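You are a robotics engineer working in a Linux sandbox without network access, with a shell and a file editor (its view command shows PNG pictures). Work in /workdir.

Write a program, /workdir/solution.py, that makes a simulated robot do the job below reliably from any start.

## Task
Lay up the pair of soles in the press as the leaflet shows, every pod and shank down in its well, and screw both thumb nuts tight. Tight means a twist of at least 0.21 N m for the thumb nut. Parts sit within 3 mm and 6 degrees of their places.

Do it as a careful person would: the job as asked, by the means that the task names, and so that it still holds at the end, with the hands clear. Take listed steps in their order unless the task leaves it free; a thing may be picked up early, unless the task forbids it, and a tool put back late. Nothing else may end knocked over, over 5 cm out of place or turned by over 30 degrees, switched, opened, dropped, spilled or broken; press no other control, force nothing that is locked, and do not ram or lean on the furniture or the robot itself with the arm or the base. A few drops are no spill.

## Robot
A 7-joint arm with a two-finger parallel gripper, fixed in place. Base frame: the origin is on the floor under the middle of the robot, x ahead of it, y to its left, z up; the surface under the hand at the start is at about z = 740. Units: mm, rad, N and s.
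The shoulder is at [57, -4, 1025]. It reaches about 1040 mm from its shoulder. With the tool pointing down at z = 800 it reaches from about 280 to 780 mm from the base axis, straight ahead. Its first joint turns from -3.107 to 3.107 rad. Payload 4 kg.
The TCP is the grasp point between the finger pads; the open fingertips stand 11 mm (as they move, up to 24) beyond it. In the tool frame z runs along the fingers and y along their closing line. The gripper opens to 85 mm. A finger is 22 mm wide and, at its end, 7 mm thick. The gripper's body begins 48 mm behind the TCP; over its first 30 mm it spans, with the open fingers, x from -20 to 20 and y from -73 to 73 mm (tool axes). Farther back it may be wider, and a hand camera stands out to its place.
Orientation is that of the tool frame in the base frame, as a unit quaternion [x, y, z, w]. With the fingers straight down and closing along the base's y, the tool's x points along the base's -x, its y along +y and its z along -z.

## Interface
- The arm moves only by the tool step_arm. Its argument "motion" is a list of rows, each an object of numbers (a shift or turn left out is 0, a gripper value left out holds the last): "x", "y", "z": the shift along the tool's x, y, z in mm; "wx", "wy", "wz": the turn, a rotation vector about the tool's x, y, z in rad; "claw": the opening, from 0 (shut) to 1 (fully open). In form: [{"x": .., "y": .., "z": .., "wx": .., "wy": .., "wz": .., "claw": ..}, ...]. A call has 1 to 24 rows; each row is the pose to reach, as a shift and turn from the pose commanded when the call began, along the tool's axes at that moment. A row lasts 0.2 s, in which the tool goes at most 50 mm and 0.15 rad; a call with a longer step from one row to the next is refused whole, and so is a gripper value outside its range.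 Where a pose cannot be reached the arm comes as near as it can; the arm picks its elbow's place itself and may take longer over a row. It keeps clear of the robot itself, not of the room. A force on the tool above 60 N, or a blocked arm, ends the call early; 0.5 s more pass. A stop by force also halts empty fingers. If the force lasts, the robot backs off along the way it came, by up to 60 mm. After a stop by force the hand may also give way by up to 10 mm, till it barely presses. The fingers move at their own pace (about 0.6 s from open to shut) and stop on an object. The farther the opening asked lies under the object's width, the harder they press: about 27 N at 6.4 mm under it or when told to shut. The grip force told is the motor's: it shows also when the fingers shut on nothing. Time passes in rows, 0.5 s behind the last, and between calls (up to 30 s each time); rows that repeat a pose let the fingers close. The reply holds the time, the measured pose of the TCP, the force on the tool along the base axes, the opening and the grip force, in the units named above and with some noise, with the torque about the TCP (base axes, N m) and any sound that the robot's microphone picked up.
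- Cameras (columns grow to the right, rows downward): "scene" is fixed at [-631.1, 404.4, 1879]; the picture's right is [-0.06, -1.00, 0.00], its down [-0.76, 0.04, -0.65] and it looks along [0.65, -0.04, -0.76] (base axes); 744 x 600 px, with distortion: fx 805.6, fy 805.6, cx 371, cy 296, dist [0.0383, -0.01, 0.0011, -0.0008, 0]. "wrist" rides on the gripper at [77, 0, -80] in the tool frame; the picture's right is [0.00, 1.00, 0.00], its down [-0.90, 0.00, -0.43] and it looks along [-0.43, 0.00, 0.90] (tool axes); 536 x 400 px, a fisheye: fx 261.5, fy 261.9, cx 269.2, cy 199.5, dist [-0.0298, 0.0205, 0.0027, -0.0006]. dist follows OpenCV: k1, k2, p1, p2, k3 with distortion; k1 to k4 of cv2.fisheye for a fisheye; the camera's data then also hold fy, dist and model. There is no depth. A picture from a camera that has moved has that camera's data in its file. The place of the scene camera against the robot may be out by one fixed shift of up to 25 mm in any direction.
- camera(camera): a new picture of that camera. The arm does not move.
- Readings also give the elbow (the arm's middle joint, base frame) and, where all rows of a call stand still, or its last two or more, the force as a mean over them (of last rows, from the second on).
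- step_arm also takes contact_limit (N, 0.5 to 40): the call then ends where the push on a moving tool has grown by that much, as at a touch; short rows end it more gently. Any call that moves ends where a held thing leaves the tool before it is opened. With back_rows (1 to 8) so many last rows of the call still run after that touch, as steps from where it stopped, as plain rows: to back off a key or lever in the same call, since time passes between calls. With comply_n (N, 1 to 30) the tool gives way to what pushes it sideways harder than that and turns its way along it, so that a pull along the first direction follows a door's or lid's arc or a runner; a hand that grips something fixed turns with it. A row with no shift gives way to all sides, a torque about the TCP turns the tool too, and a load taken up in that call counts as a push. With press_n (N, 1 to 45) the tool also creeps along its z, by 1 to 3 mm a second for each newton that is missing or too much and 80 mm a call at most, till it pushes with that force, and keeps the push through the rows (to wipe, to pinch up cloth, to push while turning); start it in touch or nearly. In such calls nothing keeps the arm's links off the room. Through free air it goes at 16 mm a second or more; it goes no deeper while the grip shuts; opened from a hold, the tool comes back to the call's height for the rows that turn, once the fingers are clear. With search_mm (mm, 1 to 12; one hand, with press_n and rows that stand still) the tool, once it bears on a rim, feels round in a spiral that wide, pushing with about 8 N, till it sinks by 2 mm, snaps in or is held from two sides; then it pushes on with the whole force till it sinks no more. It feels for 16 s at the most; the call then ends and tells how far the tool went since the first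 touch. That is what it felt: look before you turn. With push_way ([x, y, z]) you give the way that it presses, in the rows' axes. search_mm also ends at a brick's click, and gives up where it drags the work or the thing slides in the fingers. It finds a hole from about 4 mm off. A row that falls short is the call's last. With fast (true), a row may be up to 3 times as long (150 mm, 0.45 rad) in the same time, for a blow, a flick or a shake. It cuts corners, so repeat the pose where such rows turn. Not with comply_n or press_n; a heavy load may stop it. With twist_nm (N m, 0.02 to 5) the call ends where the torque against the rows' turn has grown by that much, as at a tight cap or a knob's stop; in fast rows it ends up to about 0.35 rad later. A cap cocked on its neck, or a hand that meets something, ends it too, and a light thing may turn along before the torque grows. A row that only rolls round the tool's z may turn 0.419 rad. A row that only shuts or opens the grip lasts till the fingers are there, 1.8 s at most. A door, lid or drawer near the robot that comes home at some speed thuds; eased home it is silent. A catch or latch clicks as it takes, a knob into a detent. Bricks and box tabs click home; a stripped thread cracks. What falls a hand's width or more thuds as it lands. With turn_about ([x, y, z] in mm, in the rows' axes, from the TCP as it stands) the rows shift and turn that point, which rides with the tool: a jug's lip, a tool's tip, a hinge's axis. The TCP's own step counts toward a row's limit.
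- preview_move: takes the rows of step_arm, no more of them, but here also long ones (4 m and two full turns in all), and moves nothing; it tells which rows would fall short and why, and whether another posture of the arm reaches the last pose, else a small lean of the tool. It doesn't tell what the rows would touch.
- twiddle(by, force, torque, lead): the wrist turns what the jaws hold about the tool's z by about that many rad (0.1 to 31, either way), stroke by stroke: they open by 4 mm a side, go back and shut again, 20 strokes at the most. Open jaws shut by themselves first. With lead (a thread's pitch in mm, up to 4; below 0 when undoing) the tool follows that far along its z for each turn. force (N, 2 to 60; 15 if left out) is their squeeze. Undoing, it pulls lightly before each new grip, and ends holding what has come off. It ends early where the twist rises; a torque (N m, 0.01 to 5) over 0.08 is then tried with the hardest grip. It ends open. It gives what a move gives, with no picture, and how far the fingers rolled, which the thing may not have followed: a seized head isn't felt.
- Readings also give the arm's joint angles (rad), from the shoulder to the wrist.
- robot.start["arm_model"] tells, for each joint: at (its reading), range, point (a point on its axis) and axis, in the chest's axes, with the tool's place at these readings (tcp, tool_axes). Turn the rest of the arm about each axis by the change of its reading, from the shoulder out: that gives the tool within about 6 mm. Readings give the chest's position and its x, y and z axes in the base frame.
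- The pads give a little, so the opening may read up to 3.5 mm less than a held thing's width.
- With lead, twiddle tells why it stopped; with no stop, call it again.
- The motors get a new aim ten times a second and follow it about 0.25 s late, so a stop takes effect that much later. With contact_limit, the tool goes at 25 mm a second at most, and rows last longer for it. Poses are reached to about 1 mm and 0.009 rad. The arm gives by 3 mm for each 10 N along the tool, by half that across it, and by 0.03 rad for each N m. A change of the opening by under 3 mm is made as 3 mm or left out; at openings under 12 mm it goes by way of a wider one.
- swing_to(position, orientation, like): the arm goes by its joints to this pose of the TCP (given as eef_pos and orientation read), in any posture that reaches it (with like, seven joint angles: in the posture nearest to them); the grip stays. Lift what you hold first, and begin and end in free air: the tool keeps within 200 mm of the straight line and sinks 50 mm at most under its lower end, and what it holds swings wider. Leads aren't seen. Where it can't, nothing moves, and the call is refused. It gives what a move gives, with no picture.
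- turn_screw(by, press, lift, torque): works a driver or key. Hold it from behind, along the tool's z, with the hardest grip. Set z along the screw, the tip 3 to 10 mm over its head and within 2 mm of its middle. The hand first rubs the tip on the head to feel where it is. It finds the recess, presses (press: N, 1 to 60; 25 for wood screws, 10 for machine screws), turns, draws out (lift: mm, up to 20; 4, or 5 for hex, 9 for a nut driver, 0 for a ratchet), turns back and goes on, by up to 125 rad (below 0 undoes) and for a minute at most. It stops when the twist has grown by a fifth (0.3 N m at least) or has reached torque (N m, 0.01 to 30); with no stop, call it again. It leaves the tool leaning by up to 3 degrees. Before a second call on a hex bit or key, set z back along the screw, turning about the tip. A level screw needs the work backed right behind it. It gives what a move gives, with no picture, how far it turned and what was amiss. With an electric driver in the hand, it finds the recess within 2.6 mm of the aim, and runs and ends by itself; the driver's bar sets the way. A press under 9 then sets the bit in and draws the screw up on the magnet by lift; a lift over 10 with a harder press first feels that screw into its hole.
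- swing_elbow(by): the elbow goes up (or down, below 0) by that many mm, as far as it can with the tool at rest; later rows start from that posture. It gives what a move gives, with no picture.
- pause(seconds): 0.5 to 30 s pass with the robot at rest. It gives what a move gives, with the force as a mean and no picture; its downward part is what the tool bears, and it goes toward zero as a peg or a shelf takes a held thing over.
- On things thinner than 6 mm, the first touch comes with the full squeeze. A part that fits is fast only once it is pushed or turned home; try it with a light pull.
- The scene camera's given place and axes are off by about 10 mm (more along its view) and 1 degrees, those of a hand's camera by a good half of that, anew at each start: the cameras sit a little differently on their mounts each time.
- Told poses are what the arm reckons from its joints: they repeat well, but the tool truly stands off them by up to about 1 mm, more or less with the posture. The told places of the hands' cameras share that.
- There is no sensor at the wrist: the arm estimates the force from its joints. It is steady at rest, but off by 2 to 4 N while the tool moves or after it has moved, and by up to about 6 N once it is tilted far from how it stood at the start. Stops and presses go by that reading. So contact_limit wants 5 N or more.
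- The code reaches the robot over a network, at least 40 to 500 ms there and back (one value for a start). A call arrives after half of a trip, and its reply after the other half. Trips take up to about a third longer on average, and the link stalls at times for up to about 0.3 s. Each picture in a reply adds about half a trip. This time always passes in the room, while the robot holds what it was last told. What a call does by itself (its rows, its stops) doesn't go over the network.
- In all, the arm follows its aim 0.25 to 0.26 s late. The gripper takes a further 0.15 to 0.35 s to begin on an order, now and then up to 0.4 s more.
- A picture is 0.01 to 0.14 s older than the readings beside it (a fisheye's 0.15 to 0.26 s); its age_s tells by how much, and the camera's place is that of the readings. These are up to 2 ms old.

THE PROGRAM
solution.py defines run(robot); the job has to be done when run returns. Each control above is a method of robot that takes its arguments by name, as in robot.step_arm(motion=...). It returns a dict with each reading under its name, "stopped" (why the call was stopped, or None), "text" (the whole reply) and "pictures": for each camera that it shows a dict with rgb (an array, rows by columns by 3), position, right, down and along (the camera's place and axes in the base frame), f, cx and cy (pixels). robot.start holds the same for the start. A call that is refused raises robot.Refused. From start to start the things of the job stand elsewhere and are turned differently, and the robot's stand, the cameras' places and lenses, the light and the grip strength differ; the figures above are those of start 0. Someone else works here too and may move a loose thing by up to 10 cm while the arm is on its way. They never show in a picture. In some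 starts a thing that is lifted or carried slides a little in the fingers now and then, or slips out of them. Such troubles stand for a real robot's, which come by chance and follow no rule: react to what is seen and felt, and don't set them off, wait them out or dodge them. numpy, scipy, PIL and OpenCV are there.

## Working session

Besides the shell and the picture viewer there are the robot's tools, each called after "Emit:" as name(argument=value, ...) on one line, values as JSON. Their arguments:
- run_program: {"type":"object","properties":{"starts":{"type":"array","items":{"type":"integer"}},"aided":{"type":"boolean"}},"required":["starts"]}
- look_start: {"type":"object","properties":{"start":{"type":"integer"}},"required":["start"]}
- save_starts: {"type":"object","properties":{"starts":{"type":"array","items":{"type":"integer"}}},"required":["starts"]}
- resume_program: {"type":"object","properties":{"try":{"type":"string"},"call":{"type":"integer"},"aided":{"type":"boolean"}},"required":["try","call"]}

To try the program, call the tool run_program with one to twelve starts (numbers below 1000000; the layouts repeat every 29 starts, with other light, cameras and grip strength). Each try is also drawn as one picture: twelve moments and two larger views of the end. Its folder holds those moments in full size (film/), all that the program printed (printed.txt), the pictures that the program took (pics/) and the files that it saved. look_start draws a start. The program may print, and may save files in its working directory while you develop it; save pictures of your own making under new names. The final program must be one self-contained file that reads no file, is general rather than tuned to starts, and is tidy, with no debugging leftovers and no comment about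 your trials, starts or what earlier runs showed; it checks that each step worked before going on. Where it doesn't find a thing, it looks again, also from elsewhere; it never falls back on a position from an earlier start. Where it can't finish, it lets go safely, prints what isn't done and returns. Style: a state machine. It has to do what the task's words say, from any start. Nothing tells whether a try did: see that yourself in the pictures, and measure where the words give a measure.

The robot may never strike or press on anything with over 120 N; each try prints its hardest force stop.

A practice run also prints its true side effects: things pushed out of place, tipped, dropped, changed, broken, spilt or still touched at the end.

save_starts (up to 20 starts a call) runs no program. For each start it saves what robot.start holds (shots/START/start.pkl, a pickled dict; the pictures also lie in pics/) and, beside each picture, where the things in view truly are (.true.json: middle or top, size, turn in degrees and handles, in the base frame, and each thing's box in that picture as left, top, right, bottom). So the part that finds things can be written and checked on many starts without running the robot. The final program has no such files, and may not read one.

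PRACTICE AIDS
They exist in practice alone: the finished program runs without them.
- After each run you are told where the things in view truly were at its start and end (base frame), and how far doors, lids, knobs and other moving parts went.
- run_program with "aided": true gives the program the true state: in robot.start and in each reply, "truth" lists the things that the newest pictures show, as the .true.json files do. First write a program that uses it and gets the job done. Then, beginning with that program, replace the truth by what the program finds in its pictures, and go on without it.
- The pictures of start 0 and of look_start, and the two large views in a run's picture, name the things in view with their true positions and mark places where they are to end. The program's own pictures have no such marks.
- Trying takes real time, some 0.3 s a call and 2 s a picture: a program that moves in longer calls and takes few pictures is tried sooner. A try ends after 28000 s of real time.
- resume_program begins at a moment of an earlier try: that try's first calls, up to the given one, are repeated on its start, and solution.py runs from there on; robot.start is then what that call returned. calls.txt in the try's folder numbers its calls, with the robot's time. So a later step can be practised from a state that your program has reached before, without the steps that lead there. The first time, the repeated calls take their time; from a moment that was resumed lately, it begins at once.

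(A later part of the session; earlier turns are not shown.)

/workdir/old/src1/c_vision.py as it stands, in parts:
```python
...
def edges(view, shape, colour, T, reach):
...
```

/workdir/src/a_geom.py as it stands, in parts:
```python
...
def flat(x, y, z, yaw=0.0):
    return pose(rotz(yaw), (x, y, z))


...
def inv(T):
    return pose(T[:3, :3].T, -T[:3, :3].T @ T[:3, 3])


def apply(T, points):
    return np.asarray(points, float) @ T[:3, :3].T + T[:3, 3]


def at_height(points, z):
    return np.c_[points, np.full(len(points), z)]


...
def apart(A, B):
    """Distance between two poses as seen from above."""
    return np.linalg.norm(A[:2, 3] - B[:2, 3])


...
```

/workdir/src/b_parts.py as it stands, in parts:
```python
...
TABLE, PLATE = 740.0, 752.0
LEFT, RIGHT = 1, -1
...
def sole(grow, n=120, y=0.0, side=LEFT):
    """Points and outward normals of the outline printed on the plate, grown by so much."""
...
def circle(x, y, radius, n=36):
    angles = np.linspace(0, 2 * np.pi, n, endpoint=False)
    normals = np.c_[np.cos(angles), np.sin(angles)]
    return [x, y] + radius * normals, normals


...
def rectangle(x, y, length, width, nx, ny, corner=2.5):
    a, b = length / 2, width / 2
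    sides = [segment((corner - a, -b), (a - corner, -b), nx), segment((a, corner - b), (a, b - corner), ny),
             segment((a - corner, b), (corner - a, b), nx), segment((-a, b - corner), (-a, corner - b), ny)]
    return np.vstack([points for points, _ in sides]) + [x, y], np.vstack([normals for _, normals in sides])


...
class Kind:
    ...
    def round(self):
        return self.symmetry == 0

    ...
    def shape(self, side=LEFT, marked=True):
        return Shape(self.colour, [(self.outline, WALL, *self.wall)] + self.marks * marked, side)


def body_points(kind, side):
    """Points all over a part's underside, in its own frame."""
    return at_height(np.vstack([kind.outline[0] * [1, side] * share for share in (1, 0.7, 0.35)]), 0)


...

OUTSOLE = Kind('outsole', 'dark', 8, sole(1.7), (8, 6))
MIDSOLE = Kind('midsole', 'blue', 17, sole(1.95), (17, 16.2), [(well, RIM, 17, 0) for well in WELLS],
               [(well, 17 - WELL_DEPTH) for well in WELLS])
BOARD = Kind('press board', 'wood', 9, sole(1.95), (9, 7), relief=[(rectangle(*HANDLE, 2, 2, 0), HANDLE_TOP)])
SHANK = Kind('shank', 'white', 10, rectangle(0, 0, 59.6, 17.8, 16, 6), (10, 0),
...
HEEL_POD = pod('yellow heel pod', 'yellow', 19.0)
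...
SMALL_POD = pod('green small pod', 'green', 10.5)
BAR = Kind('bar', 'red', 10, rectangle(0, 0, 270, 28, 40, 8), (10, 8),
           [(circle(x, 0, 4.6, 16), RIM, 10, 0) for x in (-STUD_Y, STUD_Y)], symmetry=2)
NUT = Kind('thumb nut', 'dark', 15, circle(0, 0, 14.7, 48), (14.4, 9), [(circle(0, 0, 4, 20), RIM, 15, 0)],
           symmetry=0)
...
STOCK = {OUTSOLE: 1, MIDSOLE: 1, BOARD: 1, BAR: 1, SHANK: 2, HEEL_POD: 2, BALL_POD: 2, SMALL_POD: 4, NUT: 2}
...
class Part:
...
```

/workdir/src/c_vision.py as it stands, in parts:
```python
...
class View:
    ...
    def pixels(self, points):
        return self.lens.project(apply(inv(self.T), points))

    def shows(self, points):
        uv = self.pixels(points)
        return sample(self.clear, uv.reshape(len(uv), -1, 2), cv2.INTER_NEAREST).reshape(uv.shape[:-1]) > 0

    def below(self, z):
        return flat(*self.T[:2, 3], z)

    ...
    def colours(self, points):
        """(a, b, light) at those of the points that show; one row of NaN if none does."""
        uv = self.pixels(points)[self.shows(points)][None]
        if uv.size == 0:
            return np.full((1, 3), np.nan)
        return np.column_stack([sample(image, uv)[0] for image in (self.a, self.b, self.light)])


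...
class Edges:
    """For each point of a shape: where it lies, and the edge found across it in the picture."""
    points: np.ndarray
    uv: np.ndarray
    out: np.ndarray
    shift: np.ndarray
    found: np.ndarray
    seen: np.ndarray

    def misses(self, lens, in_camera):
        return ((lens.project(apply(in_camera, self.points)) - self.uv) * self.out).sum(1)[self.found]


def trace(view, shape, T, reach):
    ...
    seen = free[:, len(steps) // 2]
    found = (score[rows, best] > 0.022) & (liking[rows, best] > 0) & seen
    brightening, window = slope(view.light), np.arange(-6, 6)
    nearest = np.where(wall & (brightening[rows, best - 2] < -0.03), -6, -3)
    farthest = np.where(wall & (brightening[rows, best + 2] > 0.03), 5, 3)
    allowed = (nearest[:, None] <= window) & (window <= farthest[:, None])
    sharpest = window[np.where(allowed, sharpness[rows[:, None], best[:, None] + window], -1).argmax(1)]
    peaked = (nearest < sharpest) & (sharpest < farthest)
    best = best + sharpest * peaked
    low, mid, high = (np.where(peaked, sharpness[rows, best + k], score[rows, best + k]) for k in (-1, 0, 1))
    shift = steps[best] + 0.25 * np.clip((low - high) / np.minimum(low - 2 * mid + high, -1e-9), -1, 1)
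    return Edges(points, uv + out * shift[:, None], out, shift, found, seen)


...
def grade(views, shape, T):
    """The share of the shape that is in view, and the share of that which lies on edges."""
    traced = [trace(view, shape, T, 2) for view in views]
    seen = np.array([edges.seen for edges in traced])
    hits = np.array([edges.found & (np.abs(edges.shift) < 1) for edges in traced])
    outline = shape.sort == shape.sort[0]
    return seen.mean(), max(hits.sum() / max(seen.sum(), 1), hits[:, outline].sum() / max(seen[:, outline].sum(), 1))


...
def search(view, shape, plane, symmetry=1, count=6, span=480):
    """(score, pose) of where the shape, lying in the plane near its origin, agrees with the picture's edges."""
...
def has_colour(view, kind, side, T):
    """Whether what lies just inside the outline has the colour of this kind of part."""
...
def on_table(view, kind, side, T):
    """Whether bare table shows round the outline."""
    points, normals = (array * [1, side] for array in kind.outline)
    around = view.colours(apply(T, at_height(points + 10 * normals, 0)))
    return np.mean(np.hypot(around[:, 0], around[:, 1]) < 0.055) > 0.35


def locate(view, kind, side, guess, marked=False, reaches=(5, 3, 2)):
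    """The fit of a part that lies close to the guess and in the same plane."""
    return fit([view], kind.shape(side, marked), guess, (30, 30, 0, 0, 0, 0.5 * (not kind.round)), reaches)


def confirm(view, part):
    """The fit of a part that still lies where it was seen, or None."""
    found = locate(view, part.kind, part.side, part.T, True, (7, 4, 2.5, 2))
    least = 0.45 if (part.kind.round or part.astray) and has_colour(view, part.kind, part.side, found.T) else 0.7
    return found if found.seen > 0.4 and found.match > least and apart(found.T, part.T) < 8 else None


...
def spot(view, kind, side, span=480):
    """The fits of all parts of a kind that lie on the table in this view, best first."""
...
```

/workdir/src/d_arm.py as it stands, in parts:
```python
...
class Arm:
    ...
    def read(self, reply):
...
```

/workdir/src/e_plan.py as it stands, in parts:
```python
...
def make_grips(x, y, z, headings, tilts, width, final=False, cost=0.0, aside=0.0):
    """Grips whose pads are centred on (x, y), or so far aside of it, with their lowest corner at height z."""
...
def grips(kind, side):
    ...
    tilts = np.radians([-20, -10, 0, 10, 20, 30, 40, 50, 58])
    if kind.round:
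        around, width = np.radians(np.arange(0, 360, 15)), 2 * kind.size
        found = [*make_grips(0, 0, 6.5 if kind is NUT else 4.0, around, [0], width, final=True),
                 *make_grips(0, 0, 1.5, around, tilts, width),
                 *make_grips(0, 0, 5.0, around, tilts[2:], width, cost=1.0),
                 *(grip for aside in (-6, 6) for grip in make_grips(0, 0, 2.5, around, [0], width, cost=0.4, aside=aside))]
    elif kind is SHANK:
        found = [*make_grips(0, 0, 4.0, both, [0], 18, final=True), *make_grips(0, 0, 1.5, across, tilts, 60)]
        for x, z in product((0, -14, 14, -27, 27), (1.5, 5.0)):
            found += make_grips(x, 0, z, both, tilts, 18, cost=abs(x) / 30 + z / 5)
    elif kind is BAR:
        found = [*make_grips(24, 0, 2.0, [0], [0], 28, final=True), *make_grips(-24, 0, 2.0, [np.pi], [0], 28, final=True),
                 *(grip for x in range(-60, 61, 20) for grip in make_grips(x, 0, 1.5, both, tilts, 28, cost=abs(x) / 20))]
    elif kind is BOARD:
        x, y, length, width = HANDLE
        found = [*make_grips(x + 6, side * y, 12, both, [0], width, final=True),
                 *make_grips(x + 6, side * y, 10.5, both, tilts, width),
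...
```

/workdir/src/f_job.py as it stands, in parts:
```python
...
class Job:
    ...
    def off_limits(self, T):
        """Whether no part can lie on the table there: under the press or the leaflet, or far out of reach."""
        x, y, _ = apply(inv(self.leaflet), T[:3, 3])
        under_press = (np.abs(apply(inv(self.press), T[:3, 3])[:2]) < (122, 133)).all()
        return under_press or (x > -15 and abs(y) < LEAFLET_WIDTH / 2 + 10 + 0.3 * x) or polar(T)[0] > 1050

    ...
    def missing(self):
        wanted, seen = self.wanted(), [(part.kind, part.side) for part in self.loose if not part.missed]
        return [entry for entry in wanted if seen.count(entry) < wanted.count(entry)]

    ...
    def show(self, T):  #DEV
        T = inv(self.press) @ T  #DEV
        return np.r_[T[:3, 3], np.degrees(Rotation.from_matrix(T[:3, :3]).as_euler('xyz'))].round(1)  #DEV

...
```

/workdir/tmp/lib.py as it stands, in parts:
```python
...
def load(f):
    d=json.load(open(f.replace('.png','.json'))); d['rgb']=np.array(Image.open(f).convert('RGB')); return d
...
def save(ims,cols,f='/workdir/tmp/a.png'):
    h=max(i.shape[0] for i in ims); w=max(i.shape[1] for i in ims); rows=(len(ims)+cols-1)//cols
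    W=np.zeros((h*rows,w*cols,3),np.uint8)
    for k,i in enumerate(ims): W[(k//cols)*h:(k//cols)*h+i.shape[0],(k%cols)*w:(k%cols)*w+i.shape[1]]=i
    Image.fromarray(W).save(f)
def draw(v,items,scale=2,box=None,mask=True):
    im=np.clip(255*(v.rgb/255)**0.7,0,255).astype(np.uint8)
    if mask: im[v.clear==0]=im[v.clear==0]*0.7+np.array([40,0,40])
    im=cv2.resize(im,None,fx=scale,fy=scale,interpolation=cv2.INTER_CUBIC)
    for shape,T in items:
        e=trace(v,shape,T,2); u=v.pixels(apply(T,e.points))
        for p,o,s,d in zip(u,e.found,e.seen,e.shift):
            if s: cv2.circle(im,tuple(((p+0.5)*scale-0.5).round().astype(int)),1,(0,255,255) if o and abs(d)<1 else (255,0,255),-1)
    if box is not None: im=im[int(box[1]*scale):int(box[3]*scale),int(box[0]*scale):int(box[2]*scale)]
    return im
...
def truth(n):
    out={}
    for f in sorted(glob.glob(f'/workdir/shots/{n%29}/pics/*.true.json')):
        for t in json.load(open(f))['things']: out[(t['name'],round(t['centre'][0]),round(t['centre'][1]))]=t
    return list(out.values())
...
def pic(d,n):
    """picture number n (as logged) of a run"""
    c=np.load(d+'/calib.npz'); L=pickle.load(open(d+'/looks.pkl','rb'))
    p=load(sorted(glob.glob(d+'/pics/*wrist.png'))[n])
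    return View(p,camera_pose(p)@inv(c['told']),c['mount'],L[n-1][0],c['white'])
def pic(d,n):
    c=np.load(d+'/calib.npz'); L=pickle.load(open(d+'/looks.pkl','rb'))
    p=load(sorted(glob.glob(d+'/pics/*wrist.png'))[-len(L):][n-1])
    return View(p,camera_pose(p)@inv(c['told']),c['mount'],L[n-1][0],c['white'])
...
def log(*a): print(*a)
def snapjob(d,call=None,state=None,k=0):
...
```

View /workdir/tmp/a.png

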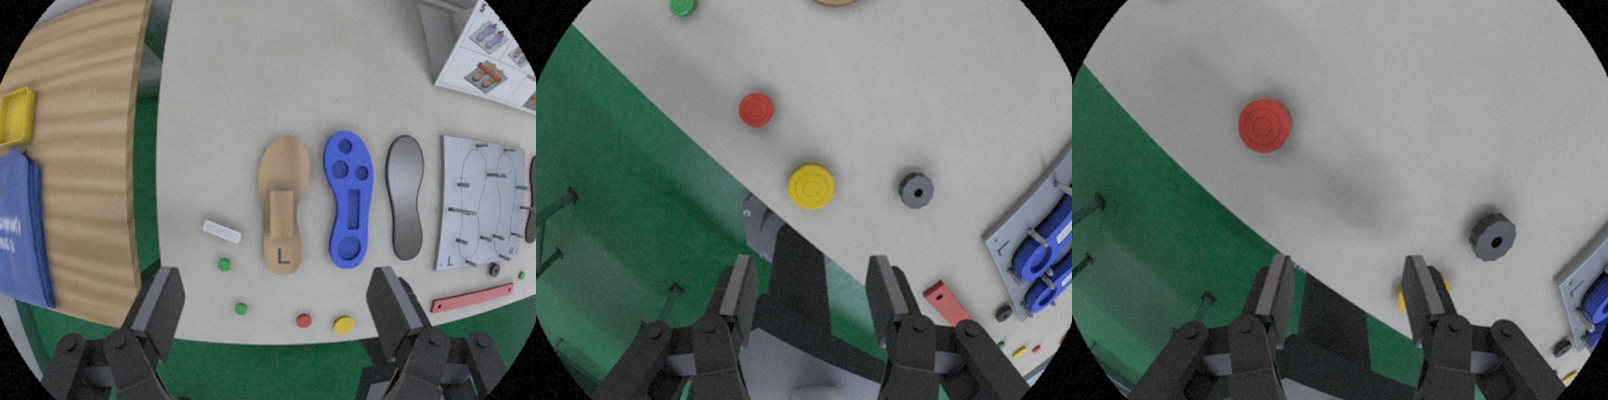

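```bash
cd /workdir && python - <<'E'
from dev.ed import *
sub('src/c_vision.py',"    least = 0.45 if (part.kind.round or part.astray) and has_colour(view, part.kind, part.side, found.T) else 0.7\n",
"    least = 0.45 if has_colour(view, part.kind, part.side, found.T) else 0.7\n")
sub('src/b_parts.py',"sole(1.7), (8, 6))","sole(1.6), (8, 6))","17, sole(1.95), (17","17, sole(1.75), (17","9, sole(1.95), (9","9, sole(1.8), (9",
"circle(0, 0, 14.7, 48)","circle(0, 0, 14.85, 48)")
sub('src/e_plan.py',"""        found = [*make_grips(0, 0, 4.0, both, [0], 18, final=True), *make_grips(0, 0, 1.5, across, tilts, 60)]
""","""        found = [*make_grips(0, 0, 4.0, both, [0], 18, final=True), *make_grips(0, 0, 1.5, across, tilts, 60),
                 *(grip for aside in (-9, -5, 5, 9) for grip in make_grips(0, 0, 1.5, across, [0], 60, cost=0.4, aside=aside))]
""")
E
cat > tmp/t25.py <<'E'
exec(open('/workdir/tmp/lib.py').read())
seen={}
for d in sorted(glob.glob('runs/0*')):
    if not os.path.exists(d+'/snaps.pkl'): continue
    n=int(d.split('start')[1].split('_')[0])
    try:
        S=pickle.load(open(d+'/snaps.pkl','rb')); c=min(c for c,v in S.items() if v[0]=='seek'); j=snapjob(d,c)
        if len(j.loose)==21 and len(j.todo)==21 and j.leaflet is not None and hasattr(j.table,'hull'): seen[n%29]=(d,c)
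    except Exception as e: pass
print(len(seen),seen,[k for k in range(29) if k not in seen])
pickle.dump(seen,open('tmp/layouts.pkl','wb'))
for k,(d,c) in sorted(seen.items())[:6]:
    j=snapjob(d,c); t=[t for t in truth(k) if 'press' in t['name'] and 'board' not in t['name']]
    for x in t[:1]: print(x['name'],x['size'],apply(inv(j.press),x['centre']))
E
python tmp/t25.py
```

```text
0 {} [0, 1, 2, 3, 4, 5, 6, 7, 8, 9, 10, 11, 12, 13, 14, 15, 16, 17, 18, 19, 20, 21, 22, 23, 24, 25, 26, 27, 28]
```

```bash
cd /workdir && sed -i 's/==21/==19/g' tmp/t25.py && python tmp/t25.py
```

```text
25 {0: ('runs/022_start0', 25), 1: ('runs/028_start30', 25), 4: ('runs/029_start33', 25), 5: ('runs/022_start5', 25), 13: ('runs/022_start13', 25), 17: ('runs/022_start17', 25), 2: ('runs/022_start2', 25), 22: ('runs/022_start22', 29), 25: ('runs/023_start25', 45), 3: ('runs/022_start3', 25), 6: ('runs/022_start6', 25), 8: ('runs/028_start37', 25), 9: ('runs/029_start67', 25), 7: ('runs/028_start36', 25), 10: ('runs/028_start39', 25), 11: ('runs/028_start40', 25), 12: ('runs/028_start41', 25), 14: ('runs/028_start43', 25), 15: ('runs/028_start44', 25), 18: ('runs/028_start47', 25), 19: ('runs/028_start48', 25), 20: ('runs/029_start49', 33), 21: ('runs/029_start50', 25), 26: ('runs/029_start55', 25), 28: ('runs/029_start57', 25)} [16, 23, 24, 27]
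```

```bash
cd /workdir && cat > tmp/t25.py <<'E'
exec(open('/workdir/tmp/lib.py').read())
seen={}
for d in sorted(glob.glob('runs/0*')):
    if not os.path.exists(d+'/snaps.pkl'): continue
    n=int(d.split('start')[1].split('_')[0])
    try:
        S=pickle.load(open(d+'/snaps.pkl','rb')); c=min(c for c,v in S.items() if v[0]=='seek'); j=snapjob(d,c)
        if len(j.loose)>=19 and len(j.todo)==19 and j.leaflet is not None and hasattr(j.table,'hull'): seen[n%29]=(d,c)
        if len(j.loose)!=19 and len(j.todo)==19: print(d,len(j.loose),[(k.name,s) for k,s in j.missing()],[(p.kind.name,j.show(p.T)[:2],p.missed) for p in j.loose if sum(q.kind is p.kind for q in j.loose)>max(STOCK[p.kind],2*p.kind.sided)])
    except Exception as e: pass
print(len(seen),[k for k in range(29) if k not in seen])
pickle.dump(seen,open('tmp/layouts.pkl','wb'))
for k,(d,c) in sorted(seen.items())[:6]:
    j=snapjob(d,c); t=[t for t in truth(k) if max(t['size'][:2])>230 and min(t['size'][:2])>200]
    for x in t[:2]: print(x['name'],x['size'],apply(inv(j.press),x['centre']))
E
python tmp/t25.py; ls runs | tr '\n' ' '
```

```text
runs/014_start5 20 [] [('shank', array([-111.1,  450.5]), False), ('shank', array([-190.4, -302.3]), False), ('shank', array([ 41.5, 261.4]), False)]
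runs/022_start27 20 [] [('midsole', array([ 116.9, -327.2]), False), ('midsole', array([  5.3, 319.4]), False), ('midsole', array([ 119.4, -312.1]), False)]
runs/028_start45 20 [] [('press board', array([ 69.8, 474.5]), False), ('press board', array([ 143.3, -476.8]), False), ('press board', array([ 133.8, -488.6]), False)]
runs/029_start52 18 [('yellow heel pod', 1), ('yellow heel pod', 1)] []
runs/029_start53 18 [('yellow heel pod', 1), ('yellow heel pod', 1)] []
27 [23, 24]
003_start0 004_start0 005_start0 006_start13 006_start2 006_start21 006_start8 007_start0 007_start1 007_start3 007_start4 008_start0 009_start0 010_start0 011_start0 012_start0 013_start0 014_start1 014_start4 014_start5 015_start4 015_start5 016_start4 016_start5 017_start4 018_start4 019_start4 020_start4 021_start0 021_start1 021_start4 021_start5 022_start0 022_start13 022_start17 022_start2 022_start22 022_start25 022_start27 022_start3 022_start5 022_start6 022_start8 022_start9 023_start25 024_start25 025_start25 026_start25 027_start1 027_start10 027_start11 027_start12 027_start14 027_start15 027_start16 027_start18 027_start19 027_start4 027_start7 027_start9 028_start30 028_start36 028_start37 028_start38 028_start39 028_start40 028_start41 028_start43 028_start44 028_start45 028_start47 028_start48 029_start33 029_start49 029_start50 029_start52 029_start53 029_start55 029_start57 029_start67 
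```

```bash
cd /workdir && cat > tmp/t26.py <<'E'
exec(open('/workdir/tmp/lib.py').read())
ims=[]
for d,n0 in (('runs/029_start52',23),('runs/029_start53',24)):
    c=np.load(d+'/calib.npz'); j=snapjob(d,state='seek')
    ts=[t for t in truth(n0) if 'heel' in t['name']]
    for t in ts:
        T=flat(*t['centre'][:2],TABLE)
        if any(apart(p.T,T)<8 for p in j.loose): continue
        print(d,t['name'],j.show(T))
        for n in range(7,22):
            v=pic(d,n)
            if not v.shows(T[None,:3,3])[0] or np.linalg.norm(v.T[:2,3]-T[:2,3])>480: continue
            f=locate(v,HEEL_POD,LEFT,T)
            g=[(s,round(apart(G,T))) for s,G in search(v,HEEL_POD.shape(marked=False),v.below(TABLE),0,12)]
            pts,nr=HEEL_POD.outline
            print('  ',n,round(np.linalg.norm(v.T[:3,3]-T[:3,3])),round(f.seen,2),round(f.match,2),has_colour(v,HEEL_POD,LEFT,f.T),on_table(v,HEEL_POD,LEFT,f.T),[x for x in g if x[1]<8],np.median(v.colours(apply(f.T,at_height(pts-4*nr,8.8))),axis=0))
            u=v.pixels(T[:3,3]); ims.append(draw(v,[(HEEL_POD.shape(marked=False),f.T)],5,(max(u[0]-25,0),max(u[1]-25,0),u[0]+25,u[1]+25)))
save(ims,6)
E
python tmp/t26.py
```

```text
runs/029_start52 yellow heel pod [ -75.6 -398.5  -12.     0.     0.    -0. ]
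   7 565 1.0 0.67 True True [(3240, 2)] [ 0.148 -1.33   4.914]
   8 403 1.0 0.92 True True [(3440, 2)] [ 0.127 -0.645  4.972]
   9 419 1.0 0.67 True True [(3540, 2)] [ 0.142 -0.83   4.948]
   10 583 1.0 0.72 True True [(3140, 0)] [ 0.146 -1.206  4.901]
   15 457 1.0 0.61 True True [(3340, 1)] [ 0.146 -0.966  4.936]
   16 412 1.0 0.67 True True [(3460, 2)] [ 0.148 -0.981  4.963]
   17 429 1.0 0.64 True True [(3420, 1)] [ 0.155 -1.476  4.755]
runs/029_start53 yellow heel pod [-151.5 -317.6  -12.     0.     0.     0.1]
   7 380 1.0 1.0 False True [(3300, 2)] [ 0.031 -0.069  5.352]
   9 534 1.0 0.64 True True [(3240, 1)] [ 0.147 -1.182  4.726]
   10 420 1.0 0.61 True True [(3440, 3)] [ 0.149 -1.498  4.712]
   11 398 1.0 0.64 True True [(3020, 3)] [ 0.066 -0.214  5.284]
   12 509 1.0 0.75 True True [(3300, 2)] [ 0.149 -1.292  4.852]
   17 422 1.0 0.69 True True [(3140, 2)] [ 0.101 -0.396  5.132]
   18 435 1.0 0.72 True True [(3280, 2)] [ 0.154 -1.608  4.794]
   19 452 1.0 0.67 True True [(3340, 3)] [ 0.149 -1.382  4.754]
   20 464 1.0 0.53 True True [(3360, 2)] [ 0.146 -1.252  4.802]
```

View /workdir/tmp/a.png

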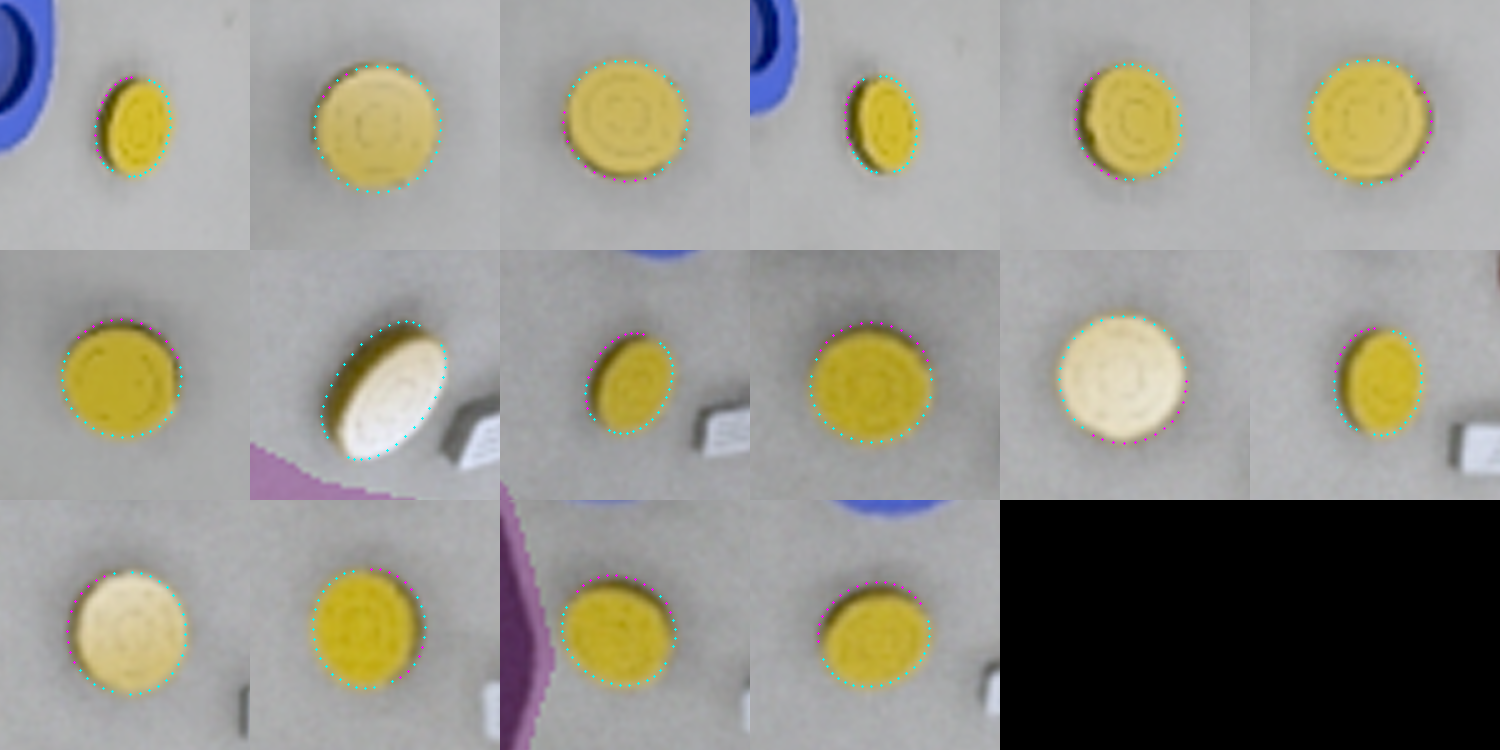

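```bash
cd /workdir && cat > tmp/t27.py <<'E'
exec(open('/workdir/tmp/lib.py').read())
import collections
from multiprocessing import Pool
cv2.setNumThreads(1)
def one(d):
    n0=int(d.split('start')[1]); out=[]; j=snapjob(d,state='seek')
    S=pickle.load(open(d+'/snaps.pkl','rb'))
    ts=[t for t in truth(n0)]
    real=[p for p in j.loose if any(np.hypot(*(np.array(t['centre'][:2])-p.T[:2,3]))<9 for t in ts)]
    for t in ts:
        T=flat(*t['centre'][:2],TABLE)
        if 'heel' in t['name'] and not any(apart(p.T,T)<8 for p in real): real.append(Part(HEEL_POD,LEFT,T))
    for n in range(8,13):
        v=pic(d,n)
        for kind in STOCK:
            for side in (LEFT,RIGHT) if kind.sided else (LEFT,):
                fits=[f for f in spot(v,kind,side) if not j.off_limits(f.T)]
                mine=[p for p in real if p.kind is kind and p.side==side]
                for p in mine:
                    if np.linalg.norm(v.T[:2,3]-p.T[:2,3])<400 and v.shows(apply(p.T,body_points(kind,side))).all():
                        out.append((kind.name,'hit' if any(apart(f.T,p.T)<8 for f in fits) else 'miss'))
                for f in fits:
                    if not any(apart(f.T,p.T)<8 for p in mine):
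                        out.append((kind.name,'false')); print(d,n,kind.name,side,j.show(f.T)[[0,1,5]],round(f.match,2),round(f.seen,2),[(p.kind.name,p.side,round(apart(p.T,f.T))) for p in real if apart(p.T,f.T)<60],flush=True)
    return out
with Pool(2) as P: R=sum(P.map(one,sorted(glob.glob('runs/029*')+glob.glob('runs/028*'))+['runs/022_start27'],1),[])
C=collections.Counter(R)
for k in STOCK: print(k.name,[C[k.name,w] for w in ('hit','miss','false')])
E
time python tmp/t27.py
```

```text
runs/028_start36 8 thumb nut 1 [-161.2    1.2    0.1] 1.0 1.0 []
runs/028_start30 8 thumb nut 1 [-209.5 -388.2  -45.1] 1.0 1.0 [('shank', 1, 56), ('green small pod', 1, 55)]
runs/028_start36 9 bar 1 [-219.3   -6.8   91.4] 1.0 1.0 []
runs/028_start30 9 bar 1 [-189.9  -19.6  106.6] 1.0 1.0 []
runs/028_start36 9 thumb nut 1 [-161.5    1.7    0.1] 1.0 1.0 []
runs/028_start30 9 thumb nut 1 [-209.  -388.   -45.1] 1.0 1.0 [('shank', 1, 56), ('green small pod', 1, 54)]
runs/028_start30 9 thumb nut 1 [-184.2  176.2  -45.1] 1.0 1.0 [('red ball pod', 1, 59)]
runs/028_start36 10 bar 1 [-219.6   -5.9   91.3] 1.0 1.0 []
runs/028_start30 10 bar 1 [-189.1  -18.1  106.5] 1.0 1.0 []
runs/028_start36 10 thumb nut 1 [-191.6  239.5    0.1] 1.0 1.0 []
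runs/028_start36 10 thumb nut 1 [-161.5    2.1    0.1] 1.0 1.0 []
runs/028_start30 10 thumb nut 1 [-183.3  178.5  -45.1] 1.0 1.0 [('red ball pod', 1, 60)]
runs/028_start30 10 thumb nut 1 [-208.3 -387.7  -45.1] 1.0 1.0 [('shank', 1, 56), ('green small pod', 1, 54)]
runs/028_start36 11 bar 1 [-220.    -4.9   91.4] 0.96 1.0 []
runs/028_start36 11 thumb nut 1 [-162.2    2.7    0.1] 1.0 1.0 []
runs/028_start36 11 thumb nut 1 [-192.5  239.3    0.1] 1.0 1.0 []
runs/028_start30 11 thumb nut 1 [-182.5  178.9  -45.1] 1.0 1.0 []
runs/028_start36 12 thumb nut 1 [-192.1  239.4    0.1] 1.0 1.0 []
runs/028_start36 12 thumb nut 1 [-161.8    2.8    0.1] 0.94 1.0 []
runs/028_start38 8 thumb nut 1 [-166.9 -262.2  -44.9] 1.0 1.0 []
runs/028_start38 8 thumb nut 1 [-198.3  150.5  -44.9] 1.0 1.0 []
runs/028_start37 8 thumb nut 1 [-157.1 -436.3  -44.9] 1.0 1.0 []
runs/028_start38 9 bar 1 [-208.6  -23.    94.7] 1.0 1.0 []
runs/028_start37 9 bar 1 [-185.9   -0.7   90.1] 1.0 1.0 []
runs/028_start38 9 thumb nut 1 [-166.8 -262.4  -44.9] 1.0 1.0 []
runs/028_start38 9 thumb nut 1 [-198.8  150.6  -44.9] 0.98 1.0 []
runs/028_start37 9 thumb nut 1 [-157.2 -436.1  -44.9] 1.0 1.0 []
runs/028_start38 10 bar 1 [-209.5  -22.4   94.6] 1.0 1.0 []
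runs/028_start37 10 bar 1 [-186.5   -0.2   89.9] 1.0 1.0 []
runs/028_start38 10 thumb nut 1 [-199.4  151.2  -44.9] 1.0 1.0 []
runs/028_start38 10 thumb nut 1 [-167.6 -262.3  -44.9] 1.0 1.0 []
runs/028_start37 10 thumb nut 1 [-68.9 302.3 -44.9] 1.0 1.0 []
runs/028_start37 10 thumb nut 1 [-158.  -435.7  -44.9] 0.9 1.0 []
runs/028_start38 11 bar 1 [-210.2  -21.    94.8] 1.0 1.0 []
runs/028_start37 11 bar 1 [-186.7    1.    90. ] 1.0 1.0 []
runs/028_start38 11 thumb nut 1 [-200.2  151.9  -44.9] 1.0 1.0 []
runs/028_start38 11 thumb nut 1 [-168.4 -260.5  -44.9] 1.0 1.0 []
runs/028_start37 11 thumb nut 1 [-69.2 303.1 -44.9] 1.0 1.0 []
runs/028_start37 12 bar 1 [-185.5  -35.4   90. ] 0.76 0.97 []
runs/028_start37 12 thumb nut 1 [-68.5 303.4 -44.9] 1.0 1.0 []
runs/028_start39 8 thumb nut 1 [-209.5 -445.8    0.2] 1.0 0.98 []
runs/028_start39 8 thumb nut 1 [-229.6  116.8    0.2] 1.0 1.0 []
runs/028_start40 8 thumb nut 1 [-233. -180.   -0.] 0.85 1.0 []
runs/028_start39 9 bar 1 [-156.2  -19.1   89. ] 1.0 1.0 []
runs/028_start40 9 bar 1 [-173.2    0.1   95.9] 1.0 1.0 []
runs/028_start39 9 thumb nut 1 [-209.6 -446.     0.2] 1.0 1.0 []
runs/028_start39 9 thumb nut 1 [-230.6  115.9    0.2] 1.0 1.0 []
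runs/028_start40 9 thumb nut 1 [-232.9 -179.5   -0. ] 1.0 1.0 []
runs/028_start39 10 bar 1 [-156.1  -18.    88.9] 1.0 1.0 []
runs/028_start40 10 bar 1 [-172.2   -0.6   95.9] 0.99 1.0 []
runs/028_start39 10 thumb nut 1 [-230.6  117.5    0.2] 1.0 1.0 []
runs/028_start39 10 thumb nut 1 [-209.6 -445.     0.2] 1.0 1.0 []
runs/028_start40 10 thumb nut 1 [-222.4  215.7   -0. ] 1.0 1.0 []
runs/028_start40 10 thumb nut 1 [-231.9 -180.3   -0. ] 1.0 1.0 []
runs/028_start39 11 bar 1 [-157.4  -16.4   88.9] 1.0 1.0 []
runs/028_start40 11 bar 1 [-170.5    1.3   96. ] 0.95 1.0 []
runs/028_start39 11 thumb nut 1 [-231.8  117.8    0.2] 1.0 1.0 []
runs/028_start40 11 thumb nut 1 [-221.1  216.5   -0. ] 1.0 1.0 []
runs/028_start39 12 bar 1 [-156.4  -16.2   89.1] 0.95 1.0 []
runs/028_start40 12 bar 1 [-164.3  -51.8   96. ] 0.82 0.93 [('green small pod', 1, 60)]
runs/028_start40 12 thumb nut 1 [-221.3  216.2   -0. ] 1.0 1.0 []
runs/028_start41 8 thumb nut 1 [-102.2 -404.9    0.1] 1.0 1.0 []
runs/028_start43 8 bar 1 [-179.8   34.5   92. ] 1.0 0.95 []
runs/028_start43 8 thumb nut 1 [-156.3 -385.1    0.1] 1.0 1.0 []
runs/028_start41 9 bar 1 [-205.8 -106.    82.5] 1.0 1.0 []
runs/028_start43 9 bar 1 [-181.7   32.9   92.2] 1.0 1.0 []
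runs/028_start41 9 thumb nut 1 [-102.4 -405.3    0.1] 1.0 1.0 []
runs/028_start43 9 thumb nut 1 [-157.  -386.1    0.1] 1.0 1.0 []
runs/028_start41 10 bar 1 [-206.2 -104.6   82.5] 1.0 1.0 []
runs/028_start43 10 bar 1 [-182.5   33.6   92.1] 1.0 1.0 []
runs/028_start41 10 thumb nut 1 [-151.   213.6    0.1] 1.0 1.0 []
runs/028_start41 10 thumb nut 1 [-102.6 -404.8    0.1] 1.0 1.0 []
runs/028_start43 10 thumb nut 1 [-177.3  260.3    0.1] 1.0 1.0 [('green small pod', 1, 60), ('green small pod', 1, 60)]
runs/028_start43 10 thumb nut 1 [-157.4 -386.6    0.1] 1.0 1.0 []
runs/028_start41 11 bar 1 [-206.7 -103.9   82.5] 0.99 1.0 []
runs/028_start43 11 bar 1 [-182.6   36.5   92.3] 0.95 1.0 []
runs/028_start41 11 thumb nut 1 [-151.6  213.6    0.1] 1.0 1.0 []
runs/028_start43 11 thumb nut 1 [-177.8  263.3    0.1] 1.0 1.0 [('green small pod', 1, 57)]
runs/028_start41 12 bar 1 [-206.3 -103.7   82.6] 0.78 1.0 []
runs/028_start43 12 thumb nut 1 [-177.6  263.6    0.1] 1.0 1.0 [('green small pod', 1, 56)]
runs/028_start44 8 bar 1 [-184.3   60.3   90. ] 0.79 1.0 [('red ball pod', 1, 47)]
runs/028_start44 9 bar 1 [-184.8   -0.3   90. ] 1.0 1.0 []
runs/028_start45 9 bar 1 [-174.    -4.1   87.5] 1.0 1.0 []
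runs/028_start44 9 thumb nut 1 [-124.7 -228.1  -44.8] 1.0 1.0 []
runs/028_start44 9 thumb nut 1 [-235.8   -5.4  -44.8] 1.0 1.0 []
runs/028_start45 9 thumb nut 1 [-227.6  -73.3    0.2] 1.0 1.0 []
runs/028_start44 10 bar 1 [-185.5    0.2   90.2] 0.99 1.0 []
runs/028_start45 10 bar 1 [-175.    -5.4   87.4] 1.0 1.0 []
runs/028_start44 10 thumb nut 1 [-126.  -228.1  -44.8] 1.0 1.0 []
runs/028_start44 10 thumb nut 1 [-237.1   -5.9  -44.8] 0.96 1.0 []
runs/028_start45 10 thumb nut 1 [-228.4  -74.9    0.2] 1.0 1.0 []
runs/028_start45 10 thumb nut 1 [-185.3  183.3    0.2] 1.0 1.0 []
runs/028_start44 11 bar 1 [-186.7   -4.7   90.1] 0.91 1.0 []
runs/028_start45 11 bar 1 [-174.7   -9.8   87.5] 0.91 1.0 []
runs/028_start44 11 thumb nut 1 [-237.5   -6.1  -44.8] 1.0 1.0 []
runs/028_start44 11 thumb nut 1 [-126.5 -227.5  -44.8] 0.79 1.0 []
runs/028_start45 11 thumb nut 1 [-184.7  183.5    0.2] 1.0 1.0 []
runs/028_start45 11 thumb nut 1 [-228.   -75.     0.2] 0.85 1.0 []
runs/028_start45 12 bar 1 [-174.3   -3.5   87.4] 0.99 0.91 []
runs/028_start44 12 thumb nut 1 [-126.3 -228.   -44.8] 0.77 1.0 []
runs/028_start45 12 thumb nut 1 [-228.3  -73.5    0.2] 0.96 1.0 []
runs/028_start47 8 thumb nut 1 [-112.5 -295.6    0.1] 1.0 1.0 []
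runs/028_start47 9 bar 1 [-185.4   -0.8   90. ] 1.0 1.0 []
runs/028_start48 9 bar 1 [-177.     5.1   77.3] 1.0 1.0 []
runs/028_start47 9 thumb nut 1 [-112.8 -296.     0.1] 1.0 1.0 []
runs/028_start48 9 thumb nut 1 [-190.5 -169.2   -0. ] 1.0 1.0 []
runs/028_start47 10 bar 1 [-185.9    0.5   89.8] 0.98 1.0 []
runs/028_start48 10 bar 1 [-176.5    5.3   77.3] 1.0 1.0 []
runs/028_start47 10 thumb nut 1 [-210.3  204.4    0.1] 1.0 1.0 []
runs/028_start47 10 thumb nut 1 [-112.8 -295.     0.1] 1.0 1.0 []
runs/028_start48 10 thumb nut 1 [-190.3 -169.2   -0. ] 1.0 1.0 []
runs/028_start48 10 thumb nut 1 [-193.9  181.9   -0. ] 1.0 1.0 [('yellow heel pod', 1, 57)]
runs/028_start47 11 bar 1 [-186.     1.6   90. ] 1.0 1.0 []
runs/028_start48 11 bar 1 [-177.7    1.4   77.3] 0.9 1.0 []
runs/028_start47 11 thumb nut 1 [-210.6  204.3    0.1] 1.0 1.0 []
runs/028_start48 11 thumb nut 1 [-193.4  182.1   -0. ] 1.0 1.0 [('yellow heel pod', 1, 57)]
runs/028_start47 12 bar 1 [-185.  -36.   90.] 0.75 0.93 []
runs/028_start48 12 bar 1 [-181.9  -25.2   77.1] 0.8 0.89 []
runs/029_start33 8 bar 1 [-185.7   51.1   90.1] 0.76 0.9 []
runs/029_start33 9 bar 1 [-186.5   -0.6   90.1] 1.0 1.0 [('green small pod', 1, 46)]
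runs/029_start49 9 bar 1 [-174.5  -60.5   86.1] 1.0 1.0 []
runs/029_start33 9 thumb nut 1 [-200.3 -170.    -0. ] 1.0 1.0 []
runs/029_start49 9 thumb nut 1 [-242.1   15.2    0.1] 1.0 1.0 []
runs/029_start33 10 bar 1 [-186.     0.5   89.8] 1.0 1.0 [('green small pod', 1, 47)]
runs/029_start49 10 bar 1 [-174.9  -59.    85.9] 1.0 1.0 []
runs/029_start33 10 thumb nut 1 [-199.4 -169.8   -0. ] 1.0 1.0 []
runs/029_start33 10 thumb nut 1 [-236.7  390.4   -0. ] 1.0 1.0 []
runs/029_start49 10 thumb nut 1 [-152.3  211.4    0.1] 1.0 1.0 []
runs/029_start33 11 bar 1 [-186.1    0.9   90.2] 0.94 1.0 [('green small pod', 1, 46)]
runs/029_start49 11 bar 1 [-175.3  -57.3   86. ] 0.98 1.0 []
runs/029_start33 11 thumb nut 1 [-236.8  390.5   -0. ] 1.0 1.0 []
runs/029_start49 11 thumb nut 1 [-152.9  212.2    0.1] 1.0 1.0 []
runs/029_start49 11 thumb nut 1 [-243.    16.9    0.1] 0.96 1.0 []
runs/029_start49 12 bar 1 [-174.4  -57.7   86.1] 0.89 1.0 []
runs/029_start33 12 thumb nut 1 [-236.8  390.4   -0. ] 1.0 1.0 []
runs/029_start50 8 bar 1 [-197.1   54.2   82.8] 0.8 0.89 []
runs/029_start50 8 thumb nut 1 [-139.    28.2    0.1] 1.0 1.0 []
runs/029_start52 8 thumb nut 1 [-139.   -57.4   -0. ] 1.0 1.0 []
runs/029_start50 9 bar 1 [-203.5    3.4   82.8] 1.0 1.0 []
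runs/029_start52 9 bar 1 [-205.2   11.5   99. ] 1.0 1.0 []
runs/029_start50 9 thumb nut 1 [-138.2   27.7    0.1] 0.98 1.0 []
runs/029_start52 9 thumb nut 1 [-139.2  -57.    -0. ] 0.98 1.0 []
runs/029_start50 10 bar 1 [-204.6    4.4   82.8] 1.0 1.0 []
runs/029_start52 10 bar 1 [-205.5   11.8   99. ] 0.94 1.0 []
runs/029_start50 10 thumb nut 1 [-176.   195.8    0.1] 1.0 1.0 []
runs/029_start50 10 thumb nut 1 [-139.6   29.     0.1] 0.77 1.0 []
runs/029_start52 10 thumb nut 1 [-116.7  505.8   -0. ] 1.0 1.0 [('red ball pod', 1, 57)]
runs/029_start50 11 bar 1 [-205.2    5.9   82.8] 0.96 1.0 []
runs/029_start52 11 bar 1 [-204.8   12.8   99.1] 0.96 1.0 []
runs/029_start50 11 thumb nut 1 [-176.2  196.2    0.1] 1.0 1.0 []
runs/029_start50 11 thumb nut 1 [-139.7   29.5    0.1] 0.88 1.0 []
runs/029_start52 11 thumb nut 1 [-116.5  505.4   -0. ] 1.0 1.0 [('red ball pod', 1, 57)]
runs/029_start52 11 thumb nut 1 [-138.9  -57.    -0. ] 0.94 1.0 []
runs/029_start50 12 thumb nut 1 [-139.3   29.4    0.1] 1.0 1.0 []
runs/029_start52 12 thumb nut 1 [-138.6  -57.    -0. ] 0.96 1.0 []
runs/029_start53 8 bar 1 [-204.6  -41.6   89. ] 0.78 0.95 []
runs/029_start53 8 thumb nut 1 [-152.9  244.     0.1] 1.0 1.0 []
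runs/029_start53 8 thumb nut 1 [-145.5  -51.4    0.1] 0.88 1.0 []
runs/029_start55 8 thumb nut 1 [-128.5 -286.9  -44.9] 1.0 1.0 []
runs/029_start53 9 bar 1 [-204.   -14.1   89. ] 0.95 1.0 []
runs/029_start55 9 bar 1 [-206.3  -56.9   87.5] 1.0 1.0 []
runs/029_start53 9 thumb nut 1 [-144.9  -50.4    0.1] 1.0 1.0 []
runs/029_start53 9 thumb nut 1 [-152.7  245.8    0.1] 1.0 1.0 []
runs/029_start55 9 thumb nut 1 [-128.  -286.8  -44.9] 1.0 1.0 []
runs/029_start55 10 bar 1 [-205.5  -55.4   87.6] 0.97 1.0 []
runs/029_start53 10 thumb nut 1 [-144.6  -49.6    0.1] 1.0 1.0 []
runs/029_start55 10 thumb nut 1 [-127.1 -286.2  -44.9] 1.0 1.0 []
runs/029_start55 10 thumb nut 1 [-196.8  454.9  -44.9] 1.0 1.0 []
runs/029_start53 11 bar 1 [-204.2  -14.5   89.1] 1.0 1.0 []
runs/029_start55 11 bar 1 [-207.7  -58.    87.4] 0.98 1.0 []
runs/029_start53 11 thumb nut 1 [-144.8  -50.2    0.1] 1.0 1.0 []
runs/029_start55 11 thumb nut 1 [-196.7  447.7  -44.9] 1.0 1.0 []
runs/029_start53 12 bar 1 [-204.4  -13.8   89.1] 0.99 1.0 []
runs/029_start55 12 bar 1 [-207.5  -57.7   87.2] 0.79 0.99 []
runs/029_start55 12 thumb nut 1 [-196.4  448.2  -44.9] 1.0 1.0 []
runs/029_start53 12 thumb nut 1 [-153.5  245.7    0.1] 1.0 1.0 []
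runs/029_start53 12 thumb nut 1 [-145.1  -50.     0.1] 1.0 1.0 []
runs/029_start57 8 bar 1 [-163.6   26.4   86.5] 0.83 0.94 []
runs/029_start67 8 thumb nut 1 [-166.3 -261.7  -44.8] 1.0 1.0 []
runs/029_start67 8 thumb nut 1 [-197.7  151.8  -44.8] 1.0 1.0 []
runs/029_start67 9 bar 1 [-208.1  -22.7   94.7] 1.0 1.0 []
runs/029_start57 9 bar 1 [-165.5    5.5   86.5] 1.0 1.0 []
runs/029_start67 9 thumb nut 1 [-166.3 -262.3  -44.8] 1.0 1.0 []
runs/029_start67 9 thumb nut 1 [-198.3  151.2  -44.8] 1.0 1.0 []
runs/029_start57 9 thumb nut 1 [-217.1 -200.5    0.1] 1.0 1.0 [('red ball pod', 1, 60)]
runs/029_start67 10 bar 1 [-209.7  -23.2   94.6] 1.0 1.0 []
runs/029_start57 10 bar 1 [-166.1    6.4   86.3] 0.98 1.0 []
runs/029_start67 10 thumb nut 1 [-199.7  150.7  -44.8] 1.0 1.0 []
runs/029_start67 10 thumb nut 1 [-168.1 -262.7  -44.8] 1.0 1.0 []
runs/029_start57 10 thumb nut 1 [-232.6  187.2    0.1] 1.0 1.0 []
runs/029_start57 10 thumb nut 1 [-217.4 -199.8    0.1] 1.0 1.0 []
runs/029_start67 11 bar 1 [-210.9  -21.5   94.7] 0.99 1.0 []
runs/029_start57 11 bar 1 [-167.5    3.2   86.6] 0.91 1.0 []
runs/029_start67 11 thumb nut 1 [-201.   151.1  -44.8] 1.0 1.0 []
runs/029_start57 11 thumb nut 1 [-233.8  188.1    0.1] 1.0 1.0 []
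runs/029_start57 12 bar 1 [-165.6    8.1   86.6] 0.94 0.9 []
runs/029_start57 12 thumb nut 1 [-233.5  187.8    0.1] 0.96 1.0 []
runs/022_start27 8 bar 1 [-171.3   24.    90.8] 0.82 0.94 []
runs/022_start27 8 thumb nut 1 [-113.5 -299.6    0.1] 1.0 1.0 []
runs/022_start27 9 bar 1 [-172.     1.6   90.8] 0.97 1.0 []
runs/022_start27 9 thumb nut 1 [-113.9 -299.8    0.1] 1.0 1.0 []
runs/022_start27 10 midsole -1 [ 119.1 -312.9   -6.4] 0.77 0.68 [('midsole', 1, 14)]
runs/022_start27 10 bar 1 [-172.2    2.2   90.8] 0.99 1.0 []
runs/022_start27 10 thumb nut 1 [-170.8  312.9    0.1] 1.0 1.0 []
runs/022_start27 10 thumb nut 1 [-114.2 -299.3    0.1] 1.0 1.0 []
runs/022_start27 11 bar 1 [-173.     4.1   90.9] 0.94 1.0 []
runs/022_start27 11 thumb nut 1 [-171.9  312.5    0.1] 1.0 1.0 []
runs/022_start27 12 bar 1 [-171.7  -27.6   90.8] 0.78 0.97 []
runs/022_start27 12 thumb nut 1 [-171.7  312.9    0.1] 1.0 1.0 []
outsole [106, 0, 0]
midsole [92, 0, 1]
press board [61, 0, 0]
bar [0, 0, 80]
shank [104, 0, 0]
yellow heel pod [54, 57, 0]
red ball pod [86, 5, 0]
green small pod [167, 26, 0]
thumb nut [0, 0, 128]
real	1m30.948s
user	2m47.742s
sys	0m4.178s
```

```bash
cd /workdir && python - <<'E'
from dev.ed import *
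sub('src/c_vision.py',
'''    """For each point of a shape: where it lies, and the edge found across it in the picture."""''',
'''    """For each point of a shape: where it lies, the edge found across it in the picture, and how far off that is."""''',
"    shift: np.ndarray\n","    off: np.ndarray\n",
"    best = best + sharpest * peaked\n","    rough, best = steps[best], best + sharpest * peaked\n",
"    return Edges(points, uv + out * shift[:, None], out, shift, found, seen)","    return Edges(points, uv + out * shift[:, None], out, np.minimum(np.abs(shift), np.abs(rough)), found, seen)",
"edges.found & (np.abs(edges.shift) < 1)","edges.found & (edges.off < 1)")
sub('src/b_parts.py',"rectangle(0, 0, 270, 28, 40, 8)","rectangle(0, 0, 270, 28, 28, 12)")
sub('tmp/lib.py',"e.found,e.seen,e.shift)","e.found,e.seen,e.off)")
sub('tmp/t27.py',"if any(np.hypot","if p.kind in (BAR,NUT) or any(np.hypot","    for t in ts:\n        T=flat","""    S=pickle.load(open(d+'/snaps.pkl','rb'))
    for p in real:
        if p.kind is BAR:
            fs=spot(pic(d,9),BAR,LEFT)
            if fs: p.T=fs[0].T
    for t in ts:
        T=flat""")
E
time python tmp/t27.py | tail -40
```

```text
runs/028_start45 10 press board 1 [ 134.4 -489.2  -41.7] 0.76 0.71 [('press board', -1, 15)]
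runs/028_start45 11 bar 1 [-175.2  -21.9   87.5] 0.85 1.0 [('bar', 1, 18)]
runs/028_start45 12 bar 1 [-175.1  -20.1   87.4] 0.88 1.0 [('bar', 1, 16)]
runs/022_start27 10 midsole -1 [ 119.1 -312.9   -6.4] 0.77 0.68 [('midsole', 1, 14)]
outsole [106, 0, 0]
midsole [92, 0, 1]
press board [61, 0, 1]
bar [62, 1, 2]
shank [104, 0, 0]
yellow heel pod [93, 18, 0]
red ball pod [91, 0, 0]
green small pod [188, 5, 0]
thumb nut [108, 3, 0]
real	1m34.645s
user	2m55.077s
sys	0m4.088s
```

```bash
cd /workdir && cat > tmp/t28.py <<'E'
exec(open('/workdir/tmp/lib.py').read())
import re
from multiprocessing import Pool
cv2.setNumThreads(1)
def one(d):
    n0=int(d.split('start')[1]); j=snapjob(d,state='seek'); Y=[]; Sd=[]; W=[]
    for n in range(8,13):
        v=pic(d,n)
        for p in j.loose:
            if np.linalg.norm(v.T[:2,3]-p.T[:2,3])<400 and v.shows(apply(p.T,body_points(p.kind,p.side))).all():
                if p.kind is HEEL_POD: f=locate(v,p.kind,p.side,p.T); Y.append((f.match,has_colour(v,p.kind,1,f.T),on_table(v,p.kind,1,f.T),any(apart(g,p.T)<6 for _,g in search(v,HEEL_POD.shape(marked=False),v.below(TABLE),0,12))))
                if p.kind.sided: Sd.append(locate(v,p.kind,p.side,p.T).match)
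    c=np.load(d+'/calib.npz'); kind=None
    for l in open(d+'/log.txt'):
        m=re.match(r'\s*(\d+) == (.*?)( \((left|right)\))? \[',l)
        if m: kind=next(k for k in STOCK if k.name==m[2]); side=RIGHT if m[4]=='right' and kind.sided else LEFT
        m=re.match(r'\s*(\d+)\s+confirm \[(.*?)\]',l)
        if m and kind.sided and 'None' not in l:
            x=np.array(m[2].split(),float); T=c['press']@flat(x[0],x[1],-12,np.radians(x[5]))
            if abs(x[2]+12)>.5: continue
            for n in (int(m[1])-1,int(m[1])):
                v=pic(d,n); W.append((locate(v,kind,side,T,True,(7,4,2.5,2)).match,max(locate(v,kind,-side,T@flat(0,side*y,0,side*a),True,(7,4,2.5,2)).match for y,a in ((0,0),(12,-.1),(12,0.1),(6,0)))))
    return Y,Sd,W
with Pool(2) as P: R=P.map(one,sorted(glob.glob('runs/029*')+glob.glob('runs/028*')),1)
Y,Sd,W=(np.array(sum((r[k] for r in R),[]),float) for k in range(3))
print(np.percentile(Y[:,0],[0,5,10,25,50]),Y[:,1:].mean(0)); print(np.percentile(Sd,[0,1,5,10,50])); print(np.percentile(W[:,0],[0,1,5,50]),np.percentile(W[:,1],[50,95,99,100]))
E
time python tmp/t28.py | tail -40
```

```text
[0.528 0.637 0.694 0.847 1.   ] [1. 1. 1.]
[0.425 0.933 0.97  0.99  1.   ]
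[0.787 0.853 0.925 1.   ] [0.427 0.533 0.616 0.712]
real	0m26.722s
user	0m50.078s
sys	0m1.098s
```

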